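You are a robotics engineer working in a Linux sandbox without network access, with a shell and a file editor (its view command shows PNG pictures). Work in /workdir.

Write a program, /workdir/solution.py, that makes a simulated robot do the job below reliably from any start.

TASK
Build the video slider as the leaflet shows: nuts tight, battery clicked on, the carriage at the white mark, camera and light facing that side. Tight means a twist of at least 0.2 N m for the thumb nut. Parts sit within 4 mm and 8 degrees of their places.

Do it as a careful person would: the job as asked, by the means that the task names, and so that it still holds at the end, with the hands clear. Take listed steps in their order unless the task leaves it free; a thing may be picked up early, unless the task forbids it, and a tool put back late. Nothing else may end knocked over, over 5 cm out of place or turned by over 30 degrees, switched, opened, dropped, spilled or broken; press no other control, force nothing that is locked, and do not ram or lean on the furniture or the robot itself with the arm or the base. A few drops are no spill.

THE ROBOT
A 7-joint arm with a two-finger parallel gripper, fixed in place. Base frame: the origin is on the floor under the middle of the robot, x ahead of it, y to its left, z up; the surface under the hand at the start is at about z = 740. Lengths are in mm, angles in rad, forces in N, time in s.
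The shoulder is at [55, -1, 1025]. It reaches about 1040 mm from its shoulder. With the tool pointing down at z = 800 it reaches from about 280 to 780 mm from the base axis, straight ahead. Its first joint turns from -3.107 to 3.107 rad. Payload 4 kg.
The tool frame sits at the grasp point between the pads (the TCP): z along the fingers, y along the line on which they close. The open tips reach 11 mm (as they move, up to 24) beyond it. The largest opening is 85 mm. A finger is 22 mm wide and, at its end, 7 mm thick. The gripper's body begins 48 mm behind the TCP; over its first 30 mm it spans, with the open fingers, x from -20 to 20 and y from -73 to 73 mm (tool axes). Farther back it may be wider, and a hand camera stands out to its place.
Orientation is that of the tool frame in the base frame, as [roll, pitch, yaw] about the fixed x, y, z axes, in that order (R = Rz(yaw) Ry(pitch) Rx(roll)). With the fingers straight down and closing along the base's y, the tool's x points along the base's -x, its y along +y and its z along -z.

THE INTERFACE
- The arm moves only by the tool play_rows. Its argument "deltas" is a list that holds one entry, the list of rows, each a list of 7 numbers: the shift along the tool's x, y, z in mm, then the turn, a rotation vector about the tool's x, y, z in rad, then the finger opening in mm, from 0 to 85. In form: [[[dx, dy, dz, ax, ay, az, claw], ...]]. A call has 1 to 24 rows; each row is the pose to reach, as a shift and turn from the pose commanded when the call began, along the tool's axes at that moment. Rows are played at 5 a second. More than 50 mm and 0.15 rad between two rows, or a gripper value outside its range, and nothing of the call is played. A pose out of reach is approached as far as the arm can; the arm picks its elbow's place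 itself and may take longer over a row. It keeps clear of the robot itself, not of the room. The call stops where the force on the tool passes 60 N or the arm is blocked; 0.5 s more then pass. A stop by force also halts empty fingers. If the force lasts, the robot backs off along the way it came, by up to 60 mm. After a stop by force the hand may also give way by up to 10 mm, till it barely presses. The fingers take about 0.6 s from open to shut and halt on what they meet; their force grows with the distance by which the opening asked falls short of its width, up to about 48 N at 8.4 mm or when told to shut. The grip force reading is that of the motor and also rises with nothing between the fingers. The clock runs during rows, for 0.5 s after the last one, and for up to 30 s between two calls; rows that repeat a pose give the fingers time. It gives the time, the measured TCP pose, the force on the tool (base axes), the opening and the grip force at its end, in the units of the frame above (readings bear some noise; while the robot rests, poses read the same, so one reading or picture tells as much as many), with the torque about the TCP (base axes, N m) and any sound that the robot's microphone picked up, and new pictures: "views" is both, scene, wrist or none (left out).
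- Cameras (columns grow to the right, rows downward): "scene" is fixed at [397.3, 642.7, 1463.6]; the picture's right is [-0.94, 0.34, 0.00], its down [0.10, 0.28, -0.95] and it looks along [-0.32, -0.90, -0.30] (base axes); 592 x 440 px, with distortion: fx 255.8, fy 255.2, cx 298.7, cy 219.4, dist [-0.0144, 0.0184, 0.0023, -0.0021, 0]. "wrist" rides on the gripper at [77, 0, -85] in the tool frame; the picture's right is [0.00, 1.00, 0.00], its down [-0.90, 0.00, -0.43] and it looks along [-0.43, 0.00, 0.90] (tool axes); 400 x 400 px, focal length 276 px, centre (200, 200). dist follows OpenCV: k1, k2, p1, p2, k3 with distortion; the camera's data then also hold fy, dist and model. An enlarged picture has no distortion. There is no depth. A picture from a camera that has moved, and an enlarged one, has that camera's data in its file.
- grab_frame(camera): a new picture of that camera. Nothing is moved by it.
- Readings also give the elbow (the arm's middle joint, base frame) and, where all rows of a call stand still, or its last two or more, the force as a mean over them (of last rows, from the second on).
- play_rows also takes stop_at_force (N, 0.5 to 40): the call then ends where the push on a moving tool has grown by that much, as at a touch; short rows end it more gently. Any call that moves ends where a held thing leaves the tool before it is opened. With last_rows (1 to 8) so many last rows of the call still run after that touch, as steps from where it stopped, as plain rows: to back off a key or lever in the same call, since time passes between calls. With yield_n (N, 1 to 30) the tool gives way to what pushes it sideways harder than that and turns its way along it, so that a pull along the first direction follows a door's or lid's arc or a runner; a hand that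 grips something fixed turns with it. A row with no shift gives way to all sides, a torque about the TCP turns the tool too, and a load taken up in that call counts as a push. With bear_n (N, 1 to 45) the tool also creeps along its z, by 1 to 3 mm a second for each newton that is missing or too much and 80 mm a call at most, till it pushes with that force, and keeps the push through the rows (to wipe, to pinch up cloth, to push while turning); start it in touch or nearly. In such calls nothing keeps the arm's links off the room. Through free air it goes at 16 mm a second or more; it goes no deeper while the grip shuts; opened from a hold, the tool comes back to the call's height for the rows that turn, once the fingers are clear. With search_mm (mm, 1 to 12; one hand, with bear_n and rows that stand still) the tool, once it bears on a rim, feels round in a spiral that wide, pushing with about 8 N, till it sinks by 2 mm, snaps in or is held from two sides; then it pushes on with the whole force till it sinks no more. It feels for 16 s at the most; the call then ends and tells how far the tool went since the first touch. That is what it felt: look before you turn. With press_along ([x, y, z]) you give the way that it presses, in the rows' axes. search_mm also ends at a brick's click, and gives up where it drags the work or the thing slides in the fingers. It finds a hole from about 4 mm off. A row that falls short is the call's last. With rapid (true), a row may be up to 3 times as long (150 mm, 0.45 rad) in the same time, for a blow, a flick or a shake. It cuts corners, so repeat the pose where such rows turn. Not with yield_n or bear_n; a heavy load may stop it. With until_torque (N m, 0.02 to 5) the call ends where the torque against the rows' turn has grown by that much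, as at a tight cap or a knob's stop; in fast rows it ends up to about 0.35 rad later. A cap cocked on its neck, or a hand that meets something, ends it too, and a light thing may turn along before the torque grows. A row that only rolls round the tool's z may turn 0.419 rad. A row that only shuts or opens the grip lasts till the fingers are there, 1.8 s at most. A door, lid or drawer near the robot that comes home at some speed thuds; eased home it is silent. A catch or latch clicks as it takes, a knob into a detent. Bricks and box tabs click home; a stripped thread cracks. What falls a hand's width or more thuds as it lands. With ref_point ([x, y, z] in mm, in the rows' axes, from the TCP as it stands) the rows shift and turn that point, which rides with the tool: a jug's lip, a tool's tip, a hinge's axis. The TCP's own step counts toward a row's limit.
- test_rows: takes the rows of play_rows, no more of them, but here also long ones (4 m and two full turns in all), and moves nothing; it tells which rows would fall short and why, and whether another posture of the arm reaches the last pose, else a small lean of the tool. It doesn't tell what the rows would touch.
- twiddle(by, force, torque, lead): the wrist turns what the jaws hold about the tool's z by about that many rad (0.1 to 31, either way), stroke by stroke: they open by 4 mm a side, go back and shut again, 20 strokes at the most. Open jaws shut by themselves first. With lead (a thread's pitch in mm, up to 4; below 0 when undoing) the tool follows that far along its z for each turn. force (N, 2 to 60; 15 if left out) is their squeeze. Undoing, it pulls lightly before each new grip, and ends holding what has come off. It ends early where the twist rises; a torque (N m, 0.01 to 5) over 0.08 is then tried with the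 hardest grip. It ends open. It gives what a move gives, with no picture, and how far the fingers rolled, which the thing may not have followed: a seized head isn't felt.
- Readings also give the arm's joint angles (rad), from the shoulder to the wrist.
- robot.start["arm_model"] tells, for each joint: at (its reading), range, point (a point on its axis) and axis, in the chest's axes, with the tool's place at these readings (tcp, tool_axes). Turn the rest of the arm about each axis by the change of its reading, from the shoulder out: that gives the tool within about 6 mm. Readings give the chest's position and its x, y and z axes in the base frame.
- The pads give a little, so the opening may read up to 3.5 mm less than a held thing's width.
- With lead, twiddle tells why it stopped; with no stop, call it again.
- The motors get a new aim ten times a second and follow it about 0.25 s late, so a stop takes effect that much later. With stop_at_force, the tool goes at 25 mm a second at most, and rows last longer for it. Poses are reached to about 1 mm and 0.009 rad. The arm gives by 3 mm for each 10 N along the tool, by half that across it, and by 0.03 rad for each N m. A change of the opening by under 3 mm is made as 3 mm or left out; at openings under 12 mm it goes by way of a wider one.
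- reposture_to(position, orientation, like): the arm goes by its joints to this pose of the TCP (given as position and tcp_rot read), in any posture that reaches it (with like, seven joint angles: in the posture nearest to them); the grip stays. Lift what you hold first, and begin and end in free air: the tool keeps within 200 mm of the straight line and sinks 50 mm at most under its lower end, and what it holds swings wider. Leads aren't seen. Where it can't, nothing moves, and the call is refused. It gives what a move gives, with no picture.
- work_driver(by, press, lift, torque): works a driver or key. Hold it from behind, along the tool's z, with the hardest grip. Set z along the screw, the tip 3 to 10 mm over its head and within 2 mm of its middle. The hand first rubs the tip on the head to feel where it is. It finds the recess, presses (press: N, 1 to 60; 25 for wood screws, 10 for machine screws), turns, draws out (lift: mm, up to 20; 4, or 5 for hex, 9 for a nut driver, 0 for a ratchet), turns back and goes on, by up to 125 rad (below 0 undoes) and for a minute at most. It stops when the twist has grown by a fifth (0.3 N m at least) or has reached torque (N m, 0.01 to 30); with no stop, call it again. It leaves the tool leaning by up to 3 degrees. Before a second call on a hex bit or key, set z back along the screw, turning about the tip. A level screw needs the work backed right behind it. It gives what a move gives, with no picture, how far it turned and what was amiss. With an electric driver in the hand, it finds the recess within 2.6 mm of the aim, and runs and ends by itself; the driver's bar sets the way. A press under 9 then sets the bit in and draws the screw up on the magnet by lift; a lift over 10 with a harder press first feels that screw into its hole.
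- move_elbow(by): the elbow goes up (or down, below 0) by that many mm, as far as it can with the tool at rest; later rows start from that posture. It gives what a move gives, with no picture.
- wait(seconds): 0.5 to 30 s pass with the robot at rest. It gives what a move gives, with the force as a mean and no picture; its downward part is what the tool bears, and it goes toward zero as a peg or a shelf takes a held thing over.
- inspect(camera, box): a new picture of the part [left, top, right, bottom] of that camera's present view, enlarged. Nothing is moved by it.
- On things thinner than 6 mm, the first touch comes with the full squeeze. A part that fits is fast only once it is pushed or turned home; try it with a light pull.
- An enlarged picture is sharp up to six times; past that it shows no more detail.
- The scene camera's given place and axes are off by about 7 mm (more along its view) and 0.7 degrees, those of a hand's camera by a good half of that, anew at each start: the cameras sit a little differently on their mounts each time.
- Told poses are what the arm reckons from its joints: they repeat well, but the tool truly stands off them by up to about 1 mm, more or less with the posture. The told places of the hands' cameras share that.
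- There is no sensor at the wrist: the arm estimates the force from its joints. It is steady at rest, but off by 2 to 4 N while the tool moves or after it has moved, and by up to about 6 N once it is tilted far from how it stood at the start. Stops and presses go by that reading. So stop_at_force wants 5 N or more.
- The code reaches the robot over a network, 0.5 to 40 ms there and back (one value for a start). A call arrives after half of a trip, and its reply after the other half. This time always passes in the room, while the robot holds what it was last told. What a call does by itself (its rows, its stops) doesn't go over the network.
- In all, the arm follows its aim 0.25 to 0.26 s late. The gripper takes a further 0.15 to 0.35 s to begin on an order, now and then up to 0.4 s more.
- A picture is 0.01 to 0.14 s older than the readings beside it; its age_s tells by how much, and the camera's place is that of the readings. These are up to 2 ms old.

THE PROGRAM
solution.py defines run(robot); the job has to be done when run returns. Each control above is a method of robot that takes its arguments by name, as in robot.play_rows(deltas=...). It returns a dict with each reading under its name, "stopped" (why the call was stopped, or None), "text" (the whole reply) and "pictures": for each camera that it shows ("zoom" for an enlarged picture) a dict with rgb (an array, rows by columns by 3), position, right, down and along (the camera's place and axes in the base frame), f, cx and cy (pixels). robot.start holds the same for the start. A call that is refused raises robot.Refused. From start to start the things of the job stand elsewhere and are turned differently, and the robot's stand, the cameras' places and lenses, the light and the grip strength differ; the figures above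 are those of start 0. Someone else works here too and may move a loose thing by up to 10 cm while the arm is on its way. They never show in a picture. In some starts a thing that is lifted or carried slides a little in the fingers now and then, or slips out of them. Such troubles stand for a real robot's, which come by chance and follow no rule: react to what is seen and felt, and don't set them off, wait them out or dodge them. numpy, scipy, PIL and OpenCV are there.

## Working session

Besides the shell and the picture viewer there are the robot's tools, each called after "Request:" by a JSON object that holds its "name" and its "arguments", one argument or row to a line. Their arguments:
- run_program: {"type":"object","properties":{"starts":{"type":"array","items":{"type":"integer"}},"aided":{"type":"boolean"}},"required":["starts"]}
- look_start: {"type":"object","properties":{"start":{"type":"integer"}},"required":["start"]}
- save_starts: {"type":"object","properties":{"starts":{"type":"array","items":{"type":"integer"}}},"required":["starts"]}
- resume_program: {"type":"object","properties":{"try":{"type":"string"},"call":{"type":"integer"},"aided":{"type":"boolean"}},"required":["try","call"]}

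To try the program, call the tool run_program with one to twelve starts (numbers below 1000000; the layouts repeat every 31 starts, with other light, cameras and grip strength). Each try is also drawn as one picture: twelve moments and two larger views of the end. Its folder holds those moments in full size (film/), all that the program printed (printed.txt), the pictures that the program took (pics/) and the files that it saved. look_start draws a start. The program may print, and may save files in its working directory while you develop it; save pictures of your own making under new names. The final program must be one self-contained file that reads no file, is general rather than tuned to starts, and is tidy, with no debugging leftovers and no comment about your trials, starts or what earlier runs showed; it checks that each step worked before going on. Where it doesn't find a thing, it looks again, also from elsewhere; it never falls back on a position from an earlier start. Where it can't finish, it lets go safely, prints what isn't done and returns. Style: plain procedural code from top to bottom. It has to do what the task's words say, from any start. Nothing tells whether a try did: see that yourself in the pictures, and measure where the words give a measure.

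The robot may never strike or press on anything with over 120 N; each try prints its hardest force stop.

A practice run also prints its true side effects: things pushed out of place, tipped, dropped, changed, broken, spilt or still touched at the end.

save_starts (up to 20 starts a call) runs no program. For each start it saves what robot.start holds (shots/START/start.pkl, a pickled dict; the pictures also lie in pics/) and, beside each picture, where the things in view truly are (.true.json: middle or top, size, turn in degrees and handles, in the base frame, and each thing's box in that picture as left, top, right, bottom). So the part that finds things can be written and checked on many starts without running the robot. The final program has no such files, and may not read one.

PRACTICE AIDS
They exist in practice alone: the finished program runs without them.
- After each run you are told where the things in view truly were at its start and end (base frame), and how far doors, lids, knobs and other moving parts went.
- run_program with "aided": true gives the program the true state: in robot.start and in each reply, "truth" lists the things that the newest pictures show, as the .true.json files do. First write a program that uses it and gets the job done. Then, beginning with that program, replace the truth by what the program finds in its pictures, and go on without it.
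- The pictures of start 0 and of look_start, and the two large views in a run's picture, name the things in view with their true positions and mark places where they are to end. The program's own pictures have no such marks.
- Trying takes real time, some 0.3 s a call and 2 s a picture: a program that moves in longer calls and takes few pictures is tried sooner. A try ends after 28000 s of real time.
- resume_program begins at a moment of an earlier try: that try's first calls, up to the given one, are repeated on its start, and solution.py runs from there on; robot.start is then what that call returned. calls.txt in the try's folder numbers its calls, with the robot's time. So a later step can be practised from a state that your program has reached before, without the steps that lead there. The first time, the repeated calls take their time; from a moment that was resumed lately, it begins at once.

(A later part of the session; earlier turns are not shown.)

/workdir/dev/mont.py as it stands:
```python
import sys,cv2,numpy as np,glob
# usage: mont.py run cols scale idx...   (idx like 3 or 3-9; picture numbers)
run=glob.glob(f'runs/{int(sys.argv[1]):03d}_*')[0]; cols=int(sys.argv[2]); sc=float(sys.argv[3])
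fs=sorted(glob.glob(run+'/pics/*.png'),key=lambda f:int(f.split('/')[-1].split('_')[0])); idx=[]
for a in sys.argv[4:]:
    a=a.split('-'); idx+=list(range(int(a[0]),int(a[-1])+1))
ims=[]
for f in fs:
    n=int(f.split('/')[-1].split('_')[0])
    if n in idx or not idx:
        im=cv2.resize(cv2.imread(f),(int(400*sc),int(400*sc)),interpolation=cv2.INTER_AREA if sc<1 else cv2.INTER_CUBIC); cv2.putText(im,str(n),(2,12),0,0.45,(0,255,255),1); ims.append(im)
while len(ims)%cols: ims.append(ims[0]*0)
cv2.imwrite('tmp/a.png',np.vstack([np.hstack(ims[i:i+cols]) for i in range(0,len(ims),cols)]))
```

View /workdir/tmp/b.png

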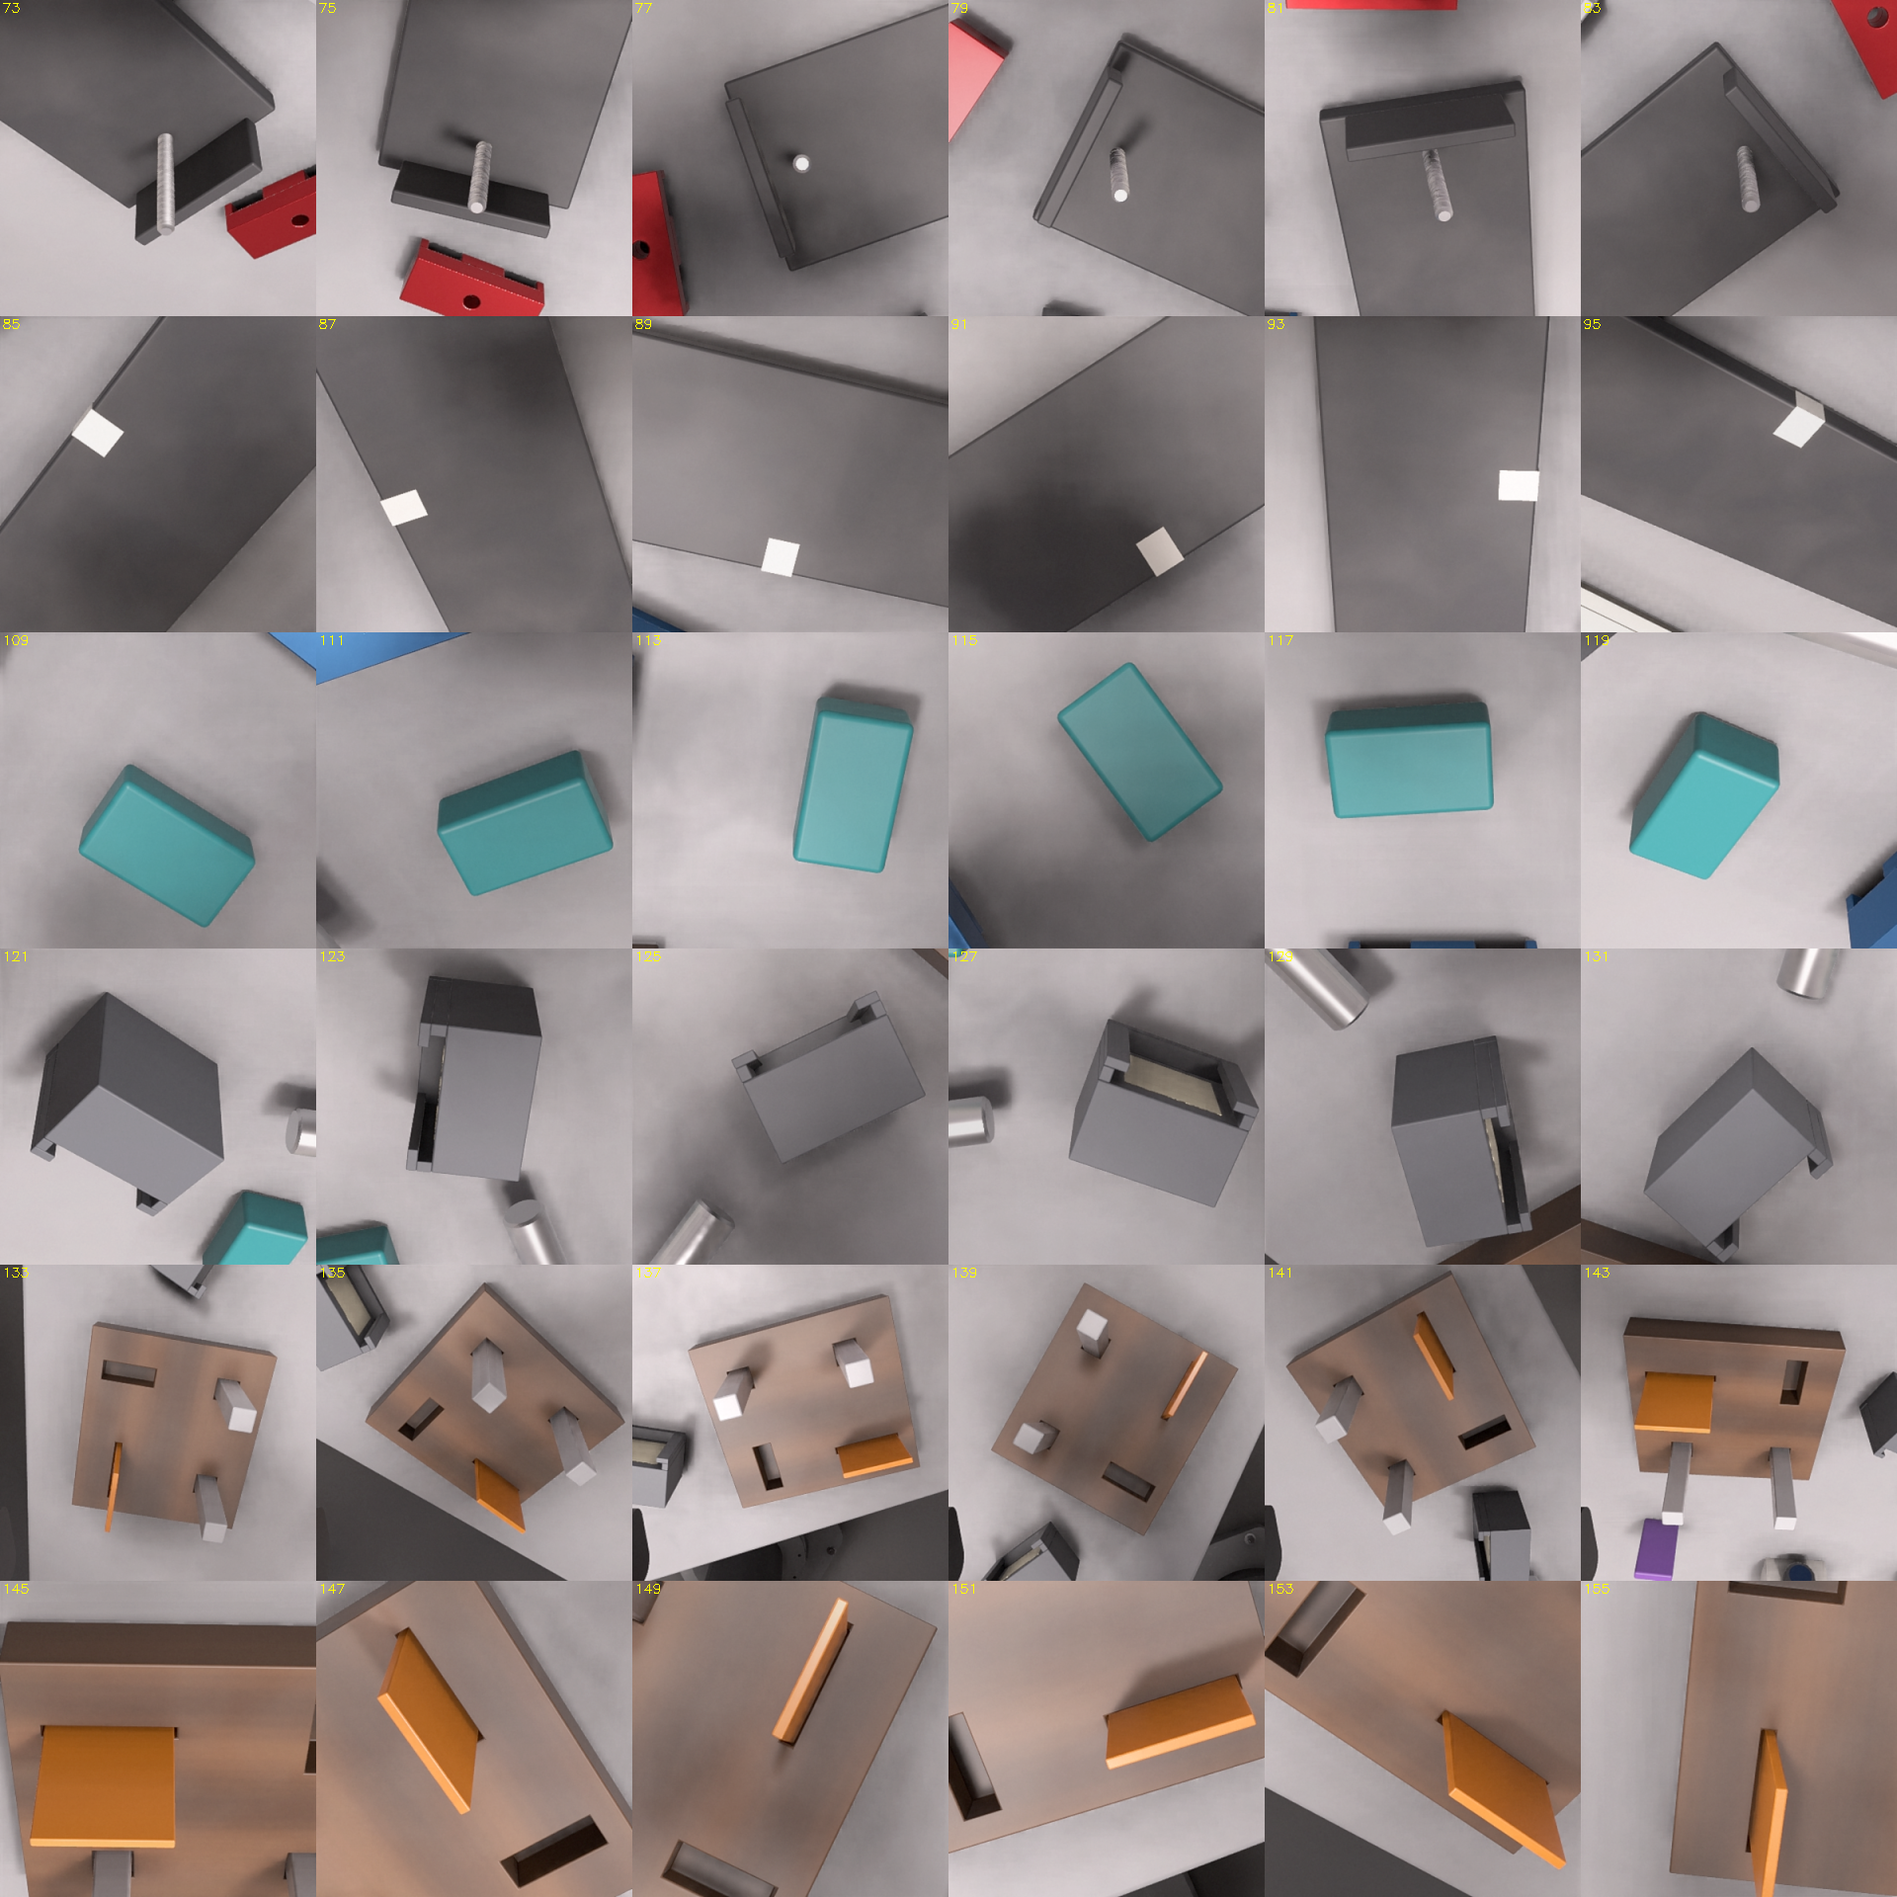

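View /workdir/tmp/c.png

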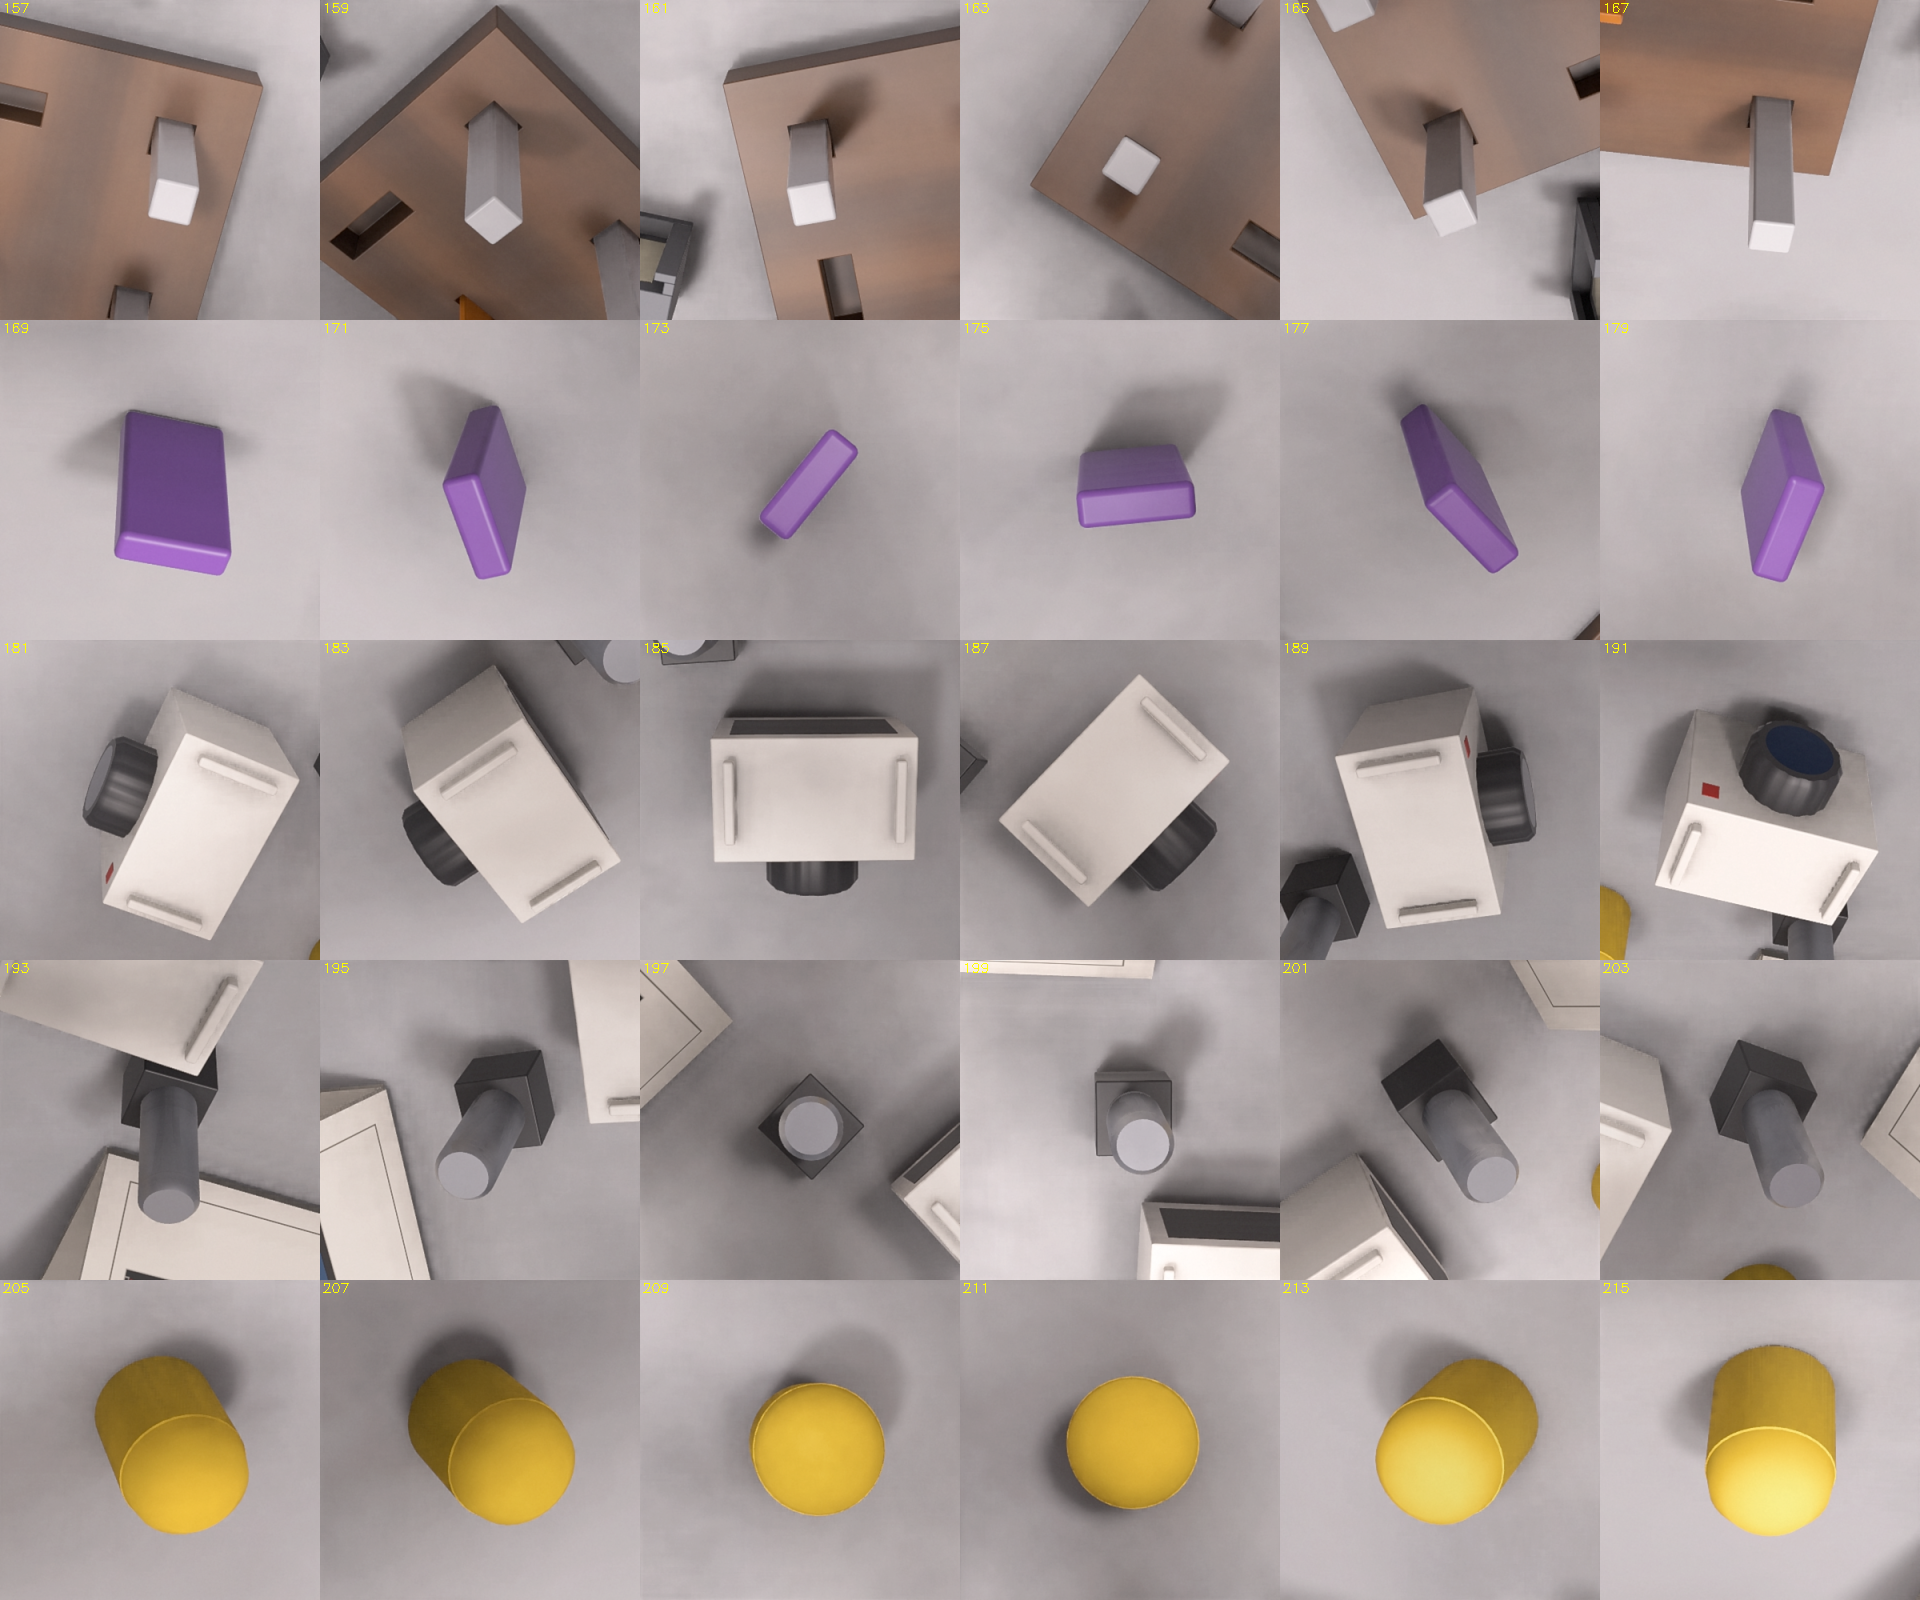

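```bash
cd /workdir; mkdir -p src
cat > src/10_geometry.py <<'E'

# ---------------------------------------------------------------- poses

X, Y, Z = np.eye(3)
inv = np.linalg.inv
norm = np.linalg.norm


def unit(v):
    return v / np.maximum(norm(v, axis=-1, keepdims=True), 1e-9)


def wrap(angle):
    return (angle + np.pi) % (2 * np.pi) - np.pi


def pose(place=(0, 0, 0), turn=(0, 0, 0)):
    """A 4x4 pose from a place and a rotation vector."""
    T = np.eye(4)
    T[:3, :3] = cv2.Rodrigues(np.array(turn, float))[0]
    T[:3, 3] = place
    return T


def turn_of(T):
    return Rotation.from_matrix(T[:3, :3]).as_rotvec()


def yaw_of(T):
    return np.arctan2(T[1, 0], T[0, 0])


def moved(T, shift=(0, 0, 0), turn=(0, 0, 0)):
    """T shifted, and turned about its own origin, both in base axes."""
    return pose(T[:3, 3] + shift, turn) @ pose(-T[:3, 3]) @ T


def apply(T, points):
    return points @ T[:3, :3].T + T[:3, 3]


def bearing(angle):
    return np.array([np.cos(angle), np.sin(angle), 0.0])


# ---------------------------------------------------------------- shapes
# A shape is convex. It has planes (normal, offset) that bound it, skin points
# (place, normal) and edge points (place, the two normals that meet there,
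# rounding radius, weight of the edge where it is not on the silhouette).

def spaced(low, high, step):
    count = max(1, int((high - low) / step + 0.63))
    return low + (high - low) * (np.arange(count) + 0.5) / count


def box(xs, ys, zs, colour=None, rounding=0.0, step=2.0):
    span = np.array([s if np.ndim(s) else (-s / 2, s / 2) for s in (xs, ys, zs)], float)
    span.sort(axis=1)
    axes = np.eye(3)
    planes, edges, skin = [], [], []
    for i, j, k in ((0, 1, 2), (1, 2, 0), (2, 0, 1)):
        for side in (0, 1):
            n = axes[i] * (2 * side - 1)
            face = axes[i] * span[i, side]
            planes.append([*n, n @ face])
            skin += [[*(face + axes[j] * a + axes[k] * b), *n]
                     for a in spaced(*span[j], 2.5 * step) for b in spaced(*span[k], 2.5 * step)]
            for other in (0, 1):
                m = axes[j] * (2 * other - 1)
                corner = face + axes[j] * span[j, other] - rounding * (n + m)
                edges += [[*(corner + axes[k] * a), *n, *m, rounding, 1 / (1 + 8 * rounding ** 2)]
                          for a in spaced(span[k, 0] + rounding, span[k, 1] - rounding, step)]
    return SimpleNamespace(planes=np.array(planes), edges=np.array(edges), skin=np.array(skin), colour=colour)


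def drum(diameter, low, high, colour=None, axis=2, middle=(0, 0, 0)):
    w, u, v = np.roll(np.eye(3), -axis, axis=0)
    middle, r = np.array(middle, float), diameter / 2

    def out(a):
        return np.cos(a) * u + np.sin(a) * v

    planes = [[*w, high + middle @ w], [*-w, -low - middle @ w]]
    planes += [[*out(a), 0.98 * r + middle @ out(a)] for a in spaced(0, TURN, TURN / 16)]
    edges = [[*(middle + h * w), *out(a), *out(a + TURN / 8), r, 0]
             for a in spaced(0, TURN, TURN / 8) for h in spaced(low, high, 2)]
    skin = [[*(middle + r * out(a) + h * w), *out(a)] for a in spaced(0, TURN, 5 / r) for h in spaced(low, high, 5)]
    for h, n in ((low, -w), (high, w)):
        edges += [[*(middle + r * out(a) + h * w), *n, *out(a), 0, 1] for a in spaced(0, TURN, min(2 / r, 0.3))]
        skin += [[*(middle + s * out(a) + h * w), *n] for s in spaced(0, r, 5) for a in spaced(0, TURN, 5 / s)]
    return SimpleNamespace(planes=np.array(planes), edges=np.array(edges), skin=np.array(skin), colour=colour)


def dome(diameter, height, colour):
    """The upper half of a ball whose middle is at that height."""
    def out(a, b):
        return np.cos(b) * bearing(a) + np.sin(b) * Z

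    middle, r = height * Z, diameter / 2
    normals = [out(a, b) for a in spaced(0, TURN, 0.6) for b in (0.2, 0.7, 1.2)]
    planes = [[*-Z, -height]] + [[*n, 0.92 * r + n @ middle] for n in normals]
    edges = [[*middle, *out(a, 0), *Z, r, 0] for a in spaced(0, TURN, 2 / r)]
    skin = [[*(middle + r * n), *n] for n in normals]
    return SimpleNamespace(planes=np.array(planes), edges=np.array(edges), skin=np.array(skin), colour=colour)


def rim(shape, normal=Z):
    """Only the outline of one face of a shape: the mouth of a hole, or a print."""
    first, second = (shape.edges[:, i:i + 3] @ normal > 0.99 for i in (3, 6))
    return SimpleNamespace(planes=None, edges=shape.edges[first | second], skin=shape.skin[:0], colour=None)


def distance(solids, points):
    """How far the points lie outside all the solids; below zero inside."""
    return np.min([(points @ s[:, :3].T - s[:, 3]).max(axis=-1) for s in solids], axis=0)


def model(*shapes):
    """Shapes joined to one body, without the edges that lie flush or inside."""
    solids = [s.planes for s in shapes if s.planes is not None]
    edges = []
    for shape in shapes:
        e = shape.edges
        others = [s for s in solids if s is not shape.planes]
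        if shape.planes is not None and others:
            n, m = e[:, 3:6], e[:, 6:9]
            corner = e[:, :3] + e[:, 9:10] * np.where(e[:, 10:] > 0, n + m, unit(n + m))
            beyond, left, right = (distance(others, corner + 0.3 * (a * n + b * m)) < 0
                                   for a, b in ((1, 1), (1, -1), (-1, 1)))
            e = e[beyond.astype(int) == left.astype(int) + right]
        edges.append(e)
    skin = np.vstack([s.skin for s in shapes])
    colours = np.array([s.colour for s in shapes for _ in s.skin])
    bare = distance(solids, skin[:, :3] + 0.5 * skin[:, 3:]) > 0
    low, high = skin[:, :3].min(axis=0), skin[:, :3].max(axis=0)
    return SimpleNamespace(solids=solids, edges=np.vstack(edges), skin=skin[bare], colours=colours[bare],
                           low=low, high=high, middle=(low + high) / 2, radius=norm(high - low) / 2)


def hidden(solids, points, eye):
    """Which points have one of the solids between them and the eye."""
    rays = unit(eye - points)
    result = np.zeros(len(points), bool)
    for s in solids:
        speed = rays @ s[:, :3].T + 1e-12
        at = (s[:, 3] - 0.05 - points @ s[:, :3].T) / speed
        enter = np.where(speed < 0, at, 0).max(axis=1)
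        result |= np.maximum(enter, 0) < np.where(speed > 0, at, np.inf).min(axis=1)
    return result


def contour(body, eye, every=1):
    """The edge points of a body that the eye sees, the directions across them, and their weights."""
    e = body.edges
    sight = e[:, :3] - eye
    a = -(sight * e[:, 3:6]).sum(axis=1) - e[:, 9]
    b = -(sight * e[:, 6:9]).sum(axis=1) - e[:, 9]
    index = np.flatnonzero((a * b < 0) | ((a > 0) & (b > 0) & (e[:, 10] > 0)))[::every]
    e, a, b = e[index], a[index, None], b[index, None]
    n, m, outline = e[:, 3:6], e[:, 6:9], a * b < 0
    normal = unit(np.where(outline, abs(b) * n + abs(a) * m, n + m))
    points = e[:, :3] + e[:, 9:10] * normal
    across = np.where(outline, normal, unit(np.cross(np.cross(n, m), points - eye)))
    weight = np.where(outline[:, 0], 1.0, e[:, 10])
    seen = ~hidden(body.solids, points + 0.42 * e[:, 9:10] * (e[:, 10:] > 0) * unit(n + m) * 1.42, eye)
    return points[seen], across[seen], weight[seen], index[seen]
E
cat > dev/measure.py <<'E'
import numpy as np, cv2, pickle, sys
from scipy.spatial.transform import Rotation
from types import SimpleNamespace
TURN=2*np.pi
exec(open('src/10_geometry.py').read())
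def prep(p):
    T=np.eye(4); T[:3,:3]=Rotation.from_matrix(np.stack([p['right'],p['down'],p['along']],1)).as_matrix(); T[:3,3]=p['position']
    return SimpleNamespace(told=T,f=p['f'],c=np.array([p['cx'],p['cy']])-0.5,rgb=p['rgb'],img=cv2.GaussianBlur(p['rgb'].astype(np.float32),(0,0),0.8),tag=p['tag'],q=p['q'],tool=p['T'],off=np.zeros(6))
FIX=np.eye(4); FS=[1.0]
def cam(p): return moved(p.told@FIX,p.off[:3],p.off[3:])
def project(p,P):
    q=apply(inv(cam(p)),P); return q[...,:2]/q[...,2:]*p.f*FS[0]+p.c
def match(p,P,M,reach):
    px=norm(P.mean(0)-cam(p)[:3,3])/p.f; st=px*0.5; n=int(reach/st)+5
    s=np.arange(-n,n+1)*st
    tang=unit(np.cross(M,P-cam(p)[:3,3]))
    v=0
    for o in(-.6,0,.6):
        uv=project(p,(P+o*tang)[:,None]+M[:,None]*s[None,:,None]).astype(np.float32)
        v=v+cv2.remap(p.img,uv[...,0],uv[...,1],cv2.INTER_CUBIC,borderMode=cv2.BORDER_REPLICATE)/3
    ok=((uv>1)&(uv<398)).all(axis=(1,2))
    g=norm(v[:,2:]-v[:,:-2],axis=2); s=s[1:-1]
    pk=(g[:,1:-1]>=g[:,2:])&(g[:,1:-1]>g[:,:-2])
    sc=pk*g[:,1:-1]/(g[:,1:-1]+10)*np.exp(-0.5*(s[1:-1]/reach*1.5)**2)
    k=sc.argmax(1)+1; i=np.arange(len(P)); a,b,c=g[i,k-1],g[i,k],g[i,k+1]
    d=s[k]+st*np.clip(0.5*(a-c)/np.minimum(a-2*b+c,-1e-6),-1,1)
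    return d,ok*(sc.max(1)>0)*b*b/(b*b+25)
def both(f): return [f(1),f(-1)]
DEF={
'carriage':(dict(L=190,W=59,H=26,g=8,xp=75,xq=-75,p=13.4,r=37.4,xd=44,dw=11.4,dl=31.4,xl=-43,l=21.4,wi=10.2,wo=26.3),lambda d:[box(d.L,d.W,(d.g,d.H)),box(d.L,2*d.wi,(0,d.g)),box(d.L,(d.wo,d.W/2),(0,d.g)),box(d.L,(-d.wo,-d.W/2),(0,d.g)),rim(box((d.xp-d.p/2,d.xp+d.p/2),d.p,(0,d.H))),rim(box((d.xq-d.p/2,d.xq+d.p/2),d.p,(0,d.H))),rim(box(d.r,d.r,(0,d.H))),rim(box((d.xd-d.dw/2,d.xd+d.dw/2),d.dl,(0,d.H))),rim(drum(d.l,0,d.H,middle=(d.xl,0,0)))],(448,-416,740,-148),['carriage']),
'saddle':(dict(L=24,W=59,H=20,g=12,wi=10.2,wo=26.3,h=7.4),lambda d:[box(d.L,d.W,(0,d.g)),box(d.L,2*d.wi,(d.g,d.H)),box(d.L,(d.wo,d.W/2),(d.H,d.g)),box(d.L,(-d.wo,-d.W/2),(d.H,d.g)),rim(drum(d.h,0,d.H))],(557,-319,740,-121),['saddle']),
'clamp':(dict(L=24,W=59,H=16,g=8,wi=10.2,wo=26.3,h=7.4),lambda d:[box(d.L,d.W,(d.H,d.g)),box(d.L,2*d.wi,(d.g,0)),box(d.L,(d.wo,d.W/2),(0,d.g)),box(d.L,(-d.wo,-d.W/2),(0,d.g)),rim(drum(d.h,0,d.H))],(591,-244,740,39),['clamp']),
'level':(dict(D=20,H=16,b=5),lambda d:[drum(d.D,0,d.H),rim(drum(d.b,0,d.H))],(607,-188,740,0),['level']),
'riser':(dict(W=36,H=24,p=12,T=32,r=0.8),lambda d:[box(d.W,d.W,(0,d.H),rounding=d.r),box(d.p,d.p,(d.H,d.T),rounding=0.4)],(691,-190,740,-50),['riser']),
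'nut':(dict(D=26,H=14,h=7,l=2),lambda d:[drum(d.D,d.l,d.H),rim(drum(d.h,0,d.H))],None,['nut']),
'base':(dict(L=356,W=80,H=8,wi=172,ww=65,wh=34,xs=158,s=6,sh=60,st=5,mw=12,my=-25,mo=-40.2),lambda d:[box(d.L,d.W,(0,d.H),rounding=0.8)]+both(lambda s:box((s*d.wi,s*d.L/2),d.ww,(d.H,d.wh),rounding=0.5))+both(lambda s:drum(d.s,d.H,d.sh,middle=(s*d.xs,0,0)))+[rim(box(d.mw,(d.mo,d.my),(0,d.H+.2)))],(544,-493,740,-132),['endA','endB','mark']),
'battery':(dict(L=40,W=24,H=14,r=1.5),lambda d:[box(d.L,d.W,(0,d.H),rounding=d.r)],None,['battery']),
'light':(dict(L=46,b=13,H=44,f1=-17.4,f2=-20,x1=20,x2=16,z=4),lambda d:[box(d.L,2*d.b,(0,d.H))]+both(lambda s:box((s*d.x1,s*d.L/2),(d.f1,-d.b),(d.z,d.H)))+both(lambda s:box((s*d.x2,s*d.L/2),(d.f2,d.f1),(d.z,d.H)))+[box(d.L,(d.f2,-d.b),(0,d.z))],(217,-492.6,740,16),['light']),
'drive':(dict(L=10,W=30,H=52,r=1.5),lambda d:[box(d.L,d.W,(0,d.H),rounding=d.r)],(188,-716,740,-58),['drive']),
'camera':(dict(L=58,W=36,H=44,r0=22,r1=24.5,rw=24,rh=48,ld=28,ly=-31,lz=22,lx=0.1),lambda d:[box(d.L,d.W,(0,d.H))]+both(lambda s:box((s*d.r0,s*d.r1),d.rw,(d.H,d.rh)))+[drum(d.ld,d.ly,-d.W/2,axis=1,middle=(d.lx,0,d.lz))],(329,-689,740,-142),['camera']),
'mic':(dict(W=22,H=18,D=16,T=60,t=13),lambda d:[box(d.W,d.W,(0,d.H)),drum(d.D,d.H,d.T-1.5),rim(drum(d.t,0,d.T))],(386,-705,740,132),['mic']),
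'wind':(dict(D=31,H=30,d=30,c=28),lambda d:[drum(d.D,0,d.H),dome(d.d,d.c,None)],(353,-784,740,0),['wind']),
'post':(dict(W=12,H=70,l=15),lambda d:[box(d.W,d.W,(d.l,d.H),rounding=0.5)],(181,-574,745,-140),['post']),
'filter':(dict(L=38,W=3,H=50,l=15),lambda d:[box(d.L,d.W,(d.l,d.H),rounding=0.4)],None,['filter']),
'stand':(dict(L=110,W=105,H=20,sx0=-35,sx1=-24,sy0=-40,sy1=-9),lambda d:[box(d.L,d.W,(0,d.H)),rim(box((d.sx0,d.sx1),(d.sy0,d.sy1),(0,d.H)))],None,['stand']),
}
ALL=[prep(p) for p in pickle.load(open('runs/004_start4/pics.pkl','rb'))]
def ground(i,u,v,z):
    p=ALL[i]; C=cam(p); d=C[:3,:3]@np.r_[(np.array([u%320,v%320])*1.25-p.c)/p.f,1]; return C[:3,3]+d*(z-C[2,3])/d[2]
def from2(i,a,b,z,z0=740):
    A,B=ground(i,*a,z),ground(i,*b,z); print('len',norm(A-B)); return (*((A+B)/2)[:2],z0,np.degrees(np.arctan2(*(B-A)[1::-1])))
def build(n,d): return model(*DEF[n][1](SimpleNamespace(**d)))
def rows(n,d,T,p,reach,dims):
    B=dims[0]; eye=apply(inv(T),cam(p)[:3,3]); P,M,W,idx=contour(B,eye)
    Pw,Mw=apply(T,P),M@T[:3,:3].T
    r,w=match(p,Pw,Mw,reach); w=w*W/(1+(r/(0.35*reach))**2)**2
    Jd=np.zeros((len(P),len(dims)-1))
    for k,B2 in enumerate(dims[1:]):
        if len(B2.edges)!=len(B.edges): continue
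        de=(B2.edges-B.edges)[idx]; nn=unit(P-B.edges[idx,:3])
        Jd[:,k]=((de[:,:3]+de[:,9:10]*nn)*M).sum(1)/1e-3
    return Pw,Mw,r,w,Jd
def solve(names,calib,free,reaches,offs=0):
    global FIX
    for reach in reaches:
        pics=[p for p in ALL if any(p.tag in DEF[n][3] for n in names)]
        N=7+sum(4+len(D[n]) for n in names)+3*len(pics); H=np.zeros((N,N)); g=np.zeros(N); o=7; pr=np.zeros(N)
        pr[:7]=[1e-2]*3+[1e2]*3+[1e2 if calib>1 else 1e14] if calib else 1e14
        st={}
        for n in names:
            dims=[build(n,D[n])]+([build(n,{**D[n],k:v+1e-3}) for k,v in D[n].items()] if free else [])
            pr[o:o+4]=[1e-2,1e-2,1e-2,1]; pr[o+4:o+4+len(D[n])]=0.5; rr=[]
            for j,p in enumerate(pics):
                if p.tag not in DEF[n][3]: continue
                Pw,Mw,r,w,Jd=rows(n,D[n],TT[n],p,reach,dims)
                C=cam(p); Pc=apply(inv(C),Pw); Mc=Mw@C[:3,:3]
                J=np.zeros((len(r),N)); J[:,:3]=-Mc; J[:,3:6]=-np.cross(Pc,Mc); J[:,6]=(Pc[:,:2]*Mc[:,:2]).sum(1)
                J[:,o:o+3]=Mw; J[:,o+3]=np.cross(Pw-TT[n][:3,3],Mw)[:,2]; J[:,o+4:o+4+Jd.shape[1]]=Jd
                k=N-3*len(pics)+3*j; J[:,k:k+3]=-Mw
                H+=J.T@(J*w[:,None]); g+=J.T@(w*r); rr.append([(w*r*r).sum(),w.sum(),len(w)])
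            rr=np.sum(rr,0); st[n]=(round(float(np.sqrt(rr[0]/rr[1])),3),round(float(rr[1]/rr[2]),2))
            o+=4+len(D[n])
        pr[o:]=offs or 1e12; g[o:]-=pr[o:]*np.concatenate([p.off[:3] for p in pics])
        x=np.linalg.solve(H+np.diag(pr),g); FIX=FIX@pose(x[:3],x[3:6]); FS[0]*=1+x[6]; o=7
        for n in names:
            TT[n]=moved(TT[n],x[o:o+3],[0,0,x[o+3]])
            for i,k in enumerate(D[n]): D[n][k]+=x[o+4+i]
            o+=4+len(D[n])
        for j,p in enumerate(pics): p.off[:3]+=x[o+3*j:o+3*j+3]
    print('fix',FIX[:3,3].round(2),turn_of(FIX).round(4),FS,st)
def draw(names,fn):
    R=[]
    for n in names:
        B=build(n,D[n]); r=[]
        for p in [p for p in ALL if p.tag==DEF[n][3][0]][1::2]:
            P,M,W,_=contour(B,apply(inv(TT[n]),cam(p)[:3,3])); im=p.rgb[...,::-1].copy()
            for u in project(p,apply(TT[n],P)): cv2.circle(im,tuple(int(v*16) for v in u),12,(0,255,0),-1,cv2.LINE_AA,4)
            r.append(cv2.resize(im,(300,300),interpolation=cv2.INTER_AREA))
        R.append(np.hstack(r))
    cv2.imwrite(fn,np.vstack([np.hstack(R[i:i+2]) for i in range(0,len(R),2)]))
if __name__=='__main__':
    D={n:{k:float(x) for k,x in v[0].items()} for n,v in DEF.items()}
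    mk=lambda v:pose(v[:3],[0,0,np.radians(v[3])])
    TT={n:mk(v[2]) for n,v in DEF.items() if v[2]}
    first=['carriage','clamp','level','riser','drive']
    solve(first,1,0,[10,8,8,6,6,4,4,3,2,2,1.5,1,1])
    TT['nut']=mk((*ground(67,1187,1740,754)[:2],740,0))
    TT['battery']=mk(from2(115,(1107,697),(1201,825),754))
    TT['filter']=mk(from2(149,(790,1757),(852,1620),795,745))
    TT['stand']=mk(from2(139,(1081,1511),(1175,1342),760))
    print(apply(inv(TT['stand']),np.array([ground(139,1124,1480,760),ground(139,1160,1521,760),ground(139,1004,1467,760)])))
    names=list(DEF)
    solve(names,0,0,[5,4,3,3]); solve(names,0,1,[4,3,3,2,2]); solve(names,2,1,[1.5,1.5,1,1]); solve(names,2,1,[1,0.8,0.6,0.6],offs=3)
    for n in names: print(n,TT[n][:3,3].round(1),round(np.degrees(yaw_of(TT[n])),1),{k:round(float(v),2) for k,v in D[n].items()})
    print(np.array([p.off[:3] for p in ALL if p.off.any()]).std(0))
    draw(names,'tmp/a.png'); pickle.dump((D,TT,FIX,FS),open('tmp/meas.pkl','wb'))
E
time python3 dev/measure.py
```

```text
fix [ 0.92 -1.39 -1.21] [ 0.0018 -0.0156  0.0141] [np.float64(0.9999999999784166)] {'carriage': (0.176, 0.46), 'clamp': (0.148, 0.64), 'level': (0.131, 0.71), 'riser': (0.131, 0.52), 'drive': (0.159, 0.45)}
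len 43.30584593572001
len 37.91165701008743
len 119.22266892932149
[[-29.88208402 -13.89402239  20.        ]
 [-41.15770265 -45.56448522  20.        ]
 [-59.1234501   55.00513527  20.        ]]
fix [ 0.92 -1.39 -1.21] [ 0.0018 -0.0156  0.0141] [np.float64(1.0000000002860276)] {'carriage': (0.328, 0.69), 'saddle': (0.343, 0.75), 'clamp': (0.26, 0.84), 'level': (0.201, 0.88), 'riser': (0.313, 0.61), 'nut': (0.317, 0.79), 'base': (0.578, 0.12), 'battery': (0.616, 0.28), 'light': (0.382, 0.7), 'drive': (0.232, 0.63), 'camera': (0.484, 0.57), 'mic': (0.509, 0.54), 'wind': (0.529, 0.57), 'post': (0.338, 0.58), 'filter': (0.49, 0.44), 'stand': (0.875, 0.14)}
fix [ 0.92 -1.39 -1.21] [ 0.0018 -0.0156  0.0141] [np.float64(1.0000000002622005)] {'carriage': (0.233, 0.71), 'saddle': (0.21, 0.76), 'clamp': (0.188, 0.83), 'level': (0.147, 0.87), 'riser': (0.241, 0.58), 'nut': (0.21, 0.78), 'base': (0.328, 0.15), 'battery': (0.178, 0.59), 'light': (0.197, 0.78), 'drive': (0.162, 0.61), 'camera': (0.234, 0.71), 'mic': (0.185, 0.76), 'wind': (0.14, 0.89), 'post': (0.214, 0.59), 'filter': (0.362, 0.4), 'stand': (0.414, 0.29)}
fix [-1.13 -2.29 -5.42] [-0.0019 -0.0076  0.0016] [np.float64(1.0137365524930477)] {'carriage': (0.163, 0.55), 'saddle': (0.135, 0.64), 'clamp': (0.126, 0.71), 'level': (0.112, 0.77), 'riser': (0.1, 0.59), 'nut': (0.139, 0.66), 'base': (0.168, 0.14), 'battery': (0.119, 0.52), 'light': (0.144, 0.63), 'drive': (0.108, 0.54), 'camera': (0.148, 0.6), 'mic': (0.133, 0.63), 'wind': (0.114, 0.77), 'post': (0.146, 0.48), 'filter': (0.201, 0.29), 'stand': (0.171, 0.4)}
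fix [-1.55 -2.72 -3.82] [-0.0035 -0.006  -0.0009] [np.float64(1.0090445936156904)] {'carriage': (0.098, 0.51), 'saddle': (0.08, 0.65), 'clamp': (0.069, 0.74), 'level': (0.04, 0.87), 'riser': (0.058, 0.57), 'nut': (0.078, 0.66), 'base': (0.076, 0.17), 'battery': (0.04, 0.62), 'light': (0.083, 0.63), 'drive': (0.045, 0.61), 'camera': (0.082, 0.6), 'mic': (0.079, 0.63), 'wind': (0.068, 0.75), 'post': (0.086, 0.47), 'filter': (0.126, 0.23), 'stand': (0.073, 0.51)}
carriage [ 446.6 -418.1  739.5] -147.7 {'L': 190.88, 'W': 59.01, 'H': 25.59, 'g': 5.99, 'xp': 75.01, 'xq': -75.6, 'p': 12.99, 'r': 37.39, 'xd': 46.2, 'dw': 11.02, 'dl': 30.8, 'xl': -47.74, 'l': 20.79, 'wi': 9.85, 'wo': 27.46}
saddle [ 555.5 -321.6  739.4] -121.1 {'L': 23.88, 'W': 59.11, 'H': 19.68, 'g': 12.86, 'wi': 9.98, 'wo': 26.25, 'h': 7.28}
clamp [ 590.4 -246.3  739.6] 39.2 {'L': 23.84, 'W': 59.02, 'H': 15.61, 'g': 6.54, 'wi': 10.17, 'wo': 26.02, 'h': 7.76}
level [ 606.2 -189.8  740.6] 0.0 {'D': 20.11, 'H': 15.05, 'b': 4.68}
riser [ 689.5 -192.   739.3] -50.2 {'W': 36.14, 'H': 24.17, 'p': 11.77, 'T': 32.0, 'r': 1.62}
nut [ 735.3 -229.3  741.9] -0.0 {'D': 26.28, 'H': 13.56, 'h': 7.85, 'l': 2.45}
base [ 543.3 -495.4  741.9] -131.6 {'L': 356.1, 'W': 80.09, 'H': 9.41, 'wi': 172.44, 'ww': 60.01, 'wh': 35.55, 'xs': 159.18, 's': 6.03, 'sh': 59.26, 'st': 5.0, 'mw': 12.35, 'my': -25.98, 'mo': -40.62}
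battery [ 315.4 -511.4  739.6] 125.9 {'L': 44.12, 'W': 26.06, 'H': 18.05, 'r': 2.12}
light [ 215.8 -495.3  739.7] 16.1 {'L': 45.98, 'b': 12.96, 'H': 43.69, 'f1': -17.42, 'f2': -20.44, 'x1': 19.89, 'x2': 16.21, 'z': 5.88}
drive [ 187.  -718.7  739.4] -57.7 {'L': 9.92, 'W': 30.01, 'H': 52.18, 'r': 2.04}
camera [ 327.7 -691.1  739.7] -141.6 {'L': 58.16, 'W': 36.13, 'H': 43.55, 'r0': 23.1, 'r1': 25.52, 'rw': 23.84, 'rh': 47.2, 'ld': 28.72, 'ly': -30.83, 'lz': 23.66, 'lx': 0.12}
mic [ 384.5 -707.6  739.7] 132.0 {'W': 21.81, 'H': 21.68, 'D': 16.06, 'T': 59.79, 't': 13.06}
wind [ 351.5 -786.9  740.1] 0.0 {'D': 32.1, 'H': 28.96, 'd': 32.22, 'c': 28.02}
post [ 179.5 -575.9  742.5] -140.3 {'W': 11.87, 'H': 71.77, 'l': 13.2}
filter [  93.1 -573.9  747.7] -138.2 {'L': 38.36, 'W': 2.24, 'H': 50.9, 'l': 14.11}
stand [ 135.5 -574.1  759.1] -139.9 {'L': 115.46, 'W': 110.2, 'H': 0.04, 'sx0': -30.98, 'sx1': -23.34, 'sy0': -40.68, 'sy1': -13.79}
[0.12943389 0.12712888 0.11351305]
real	0m29.962s
user	0m49.805s
sys	0m0.699s
```

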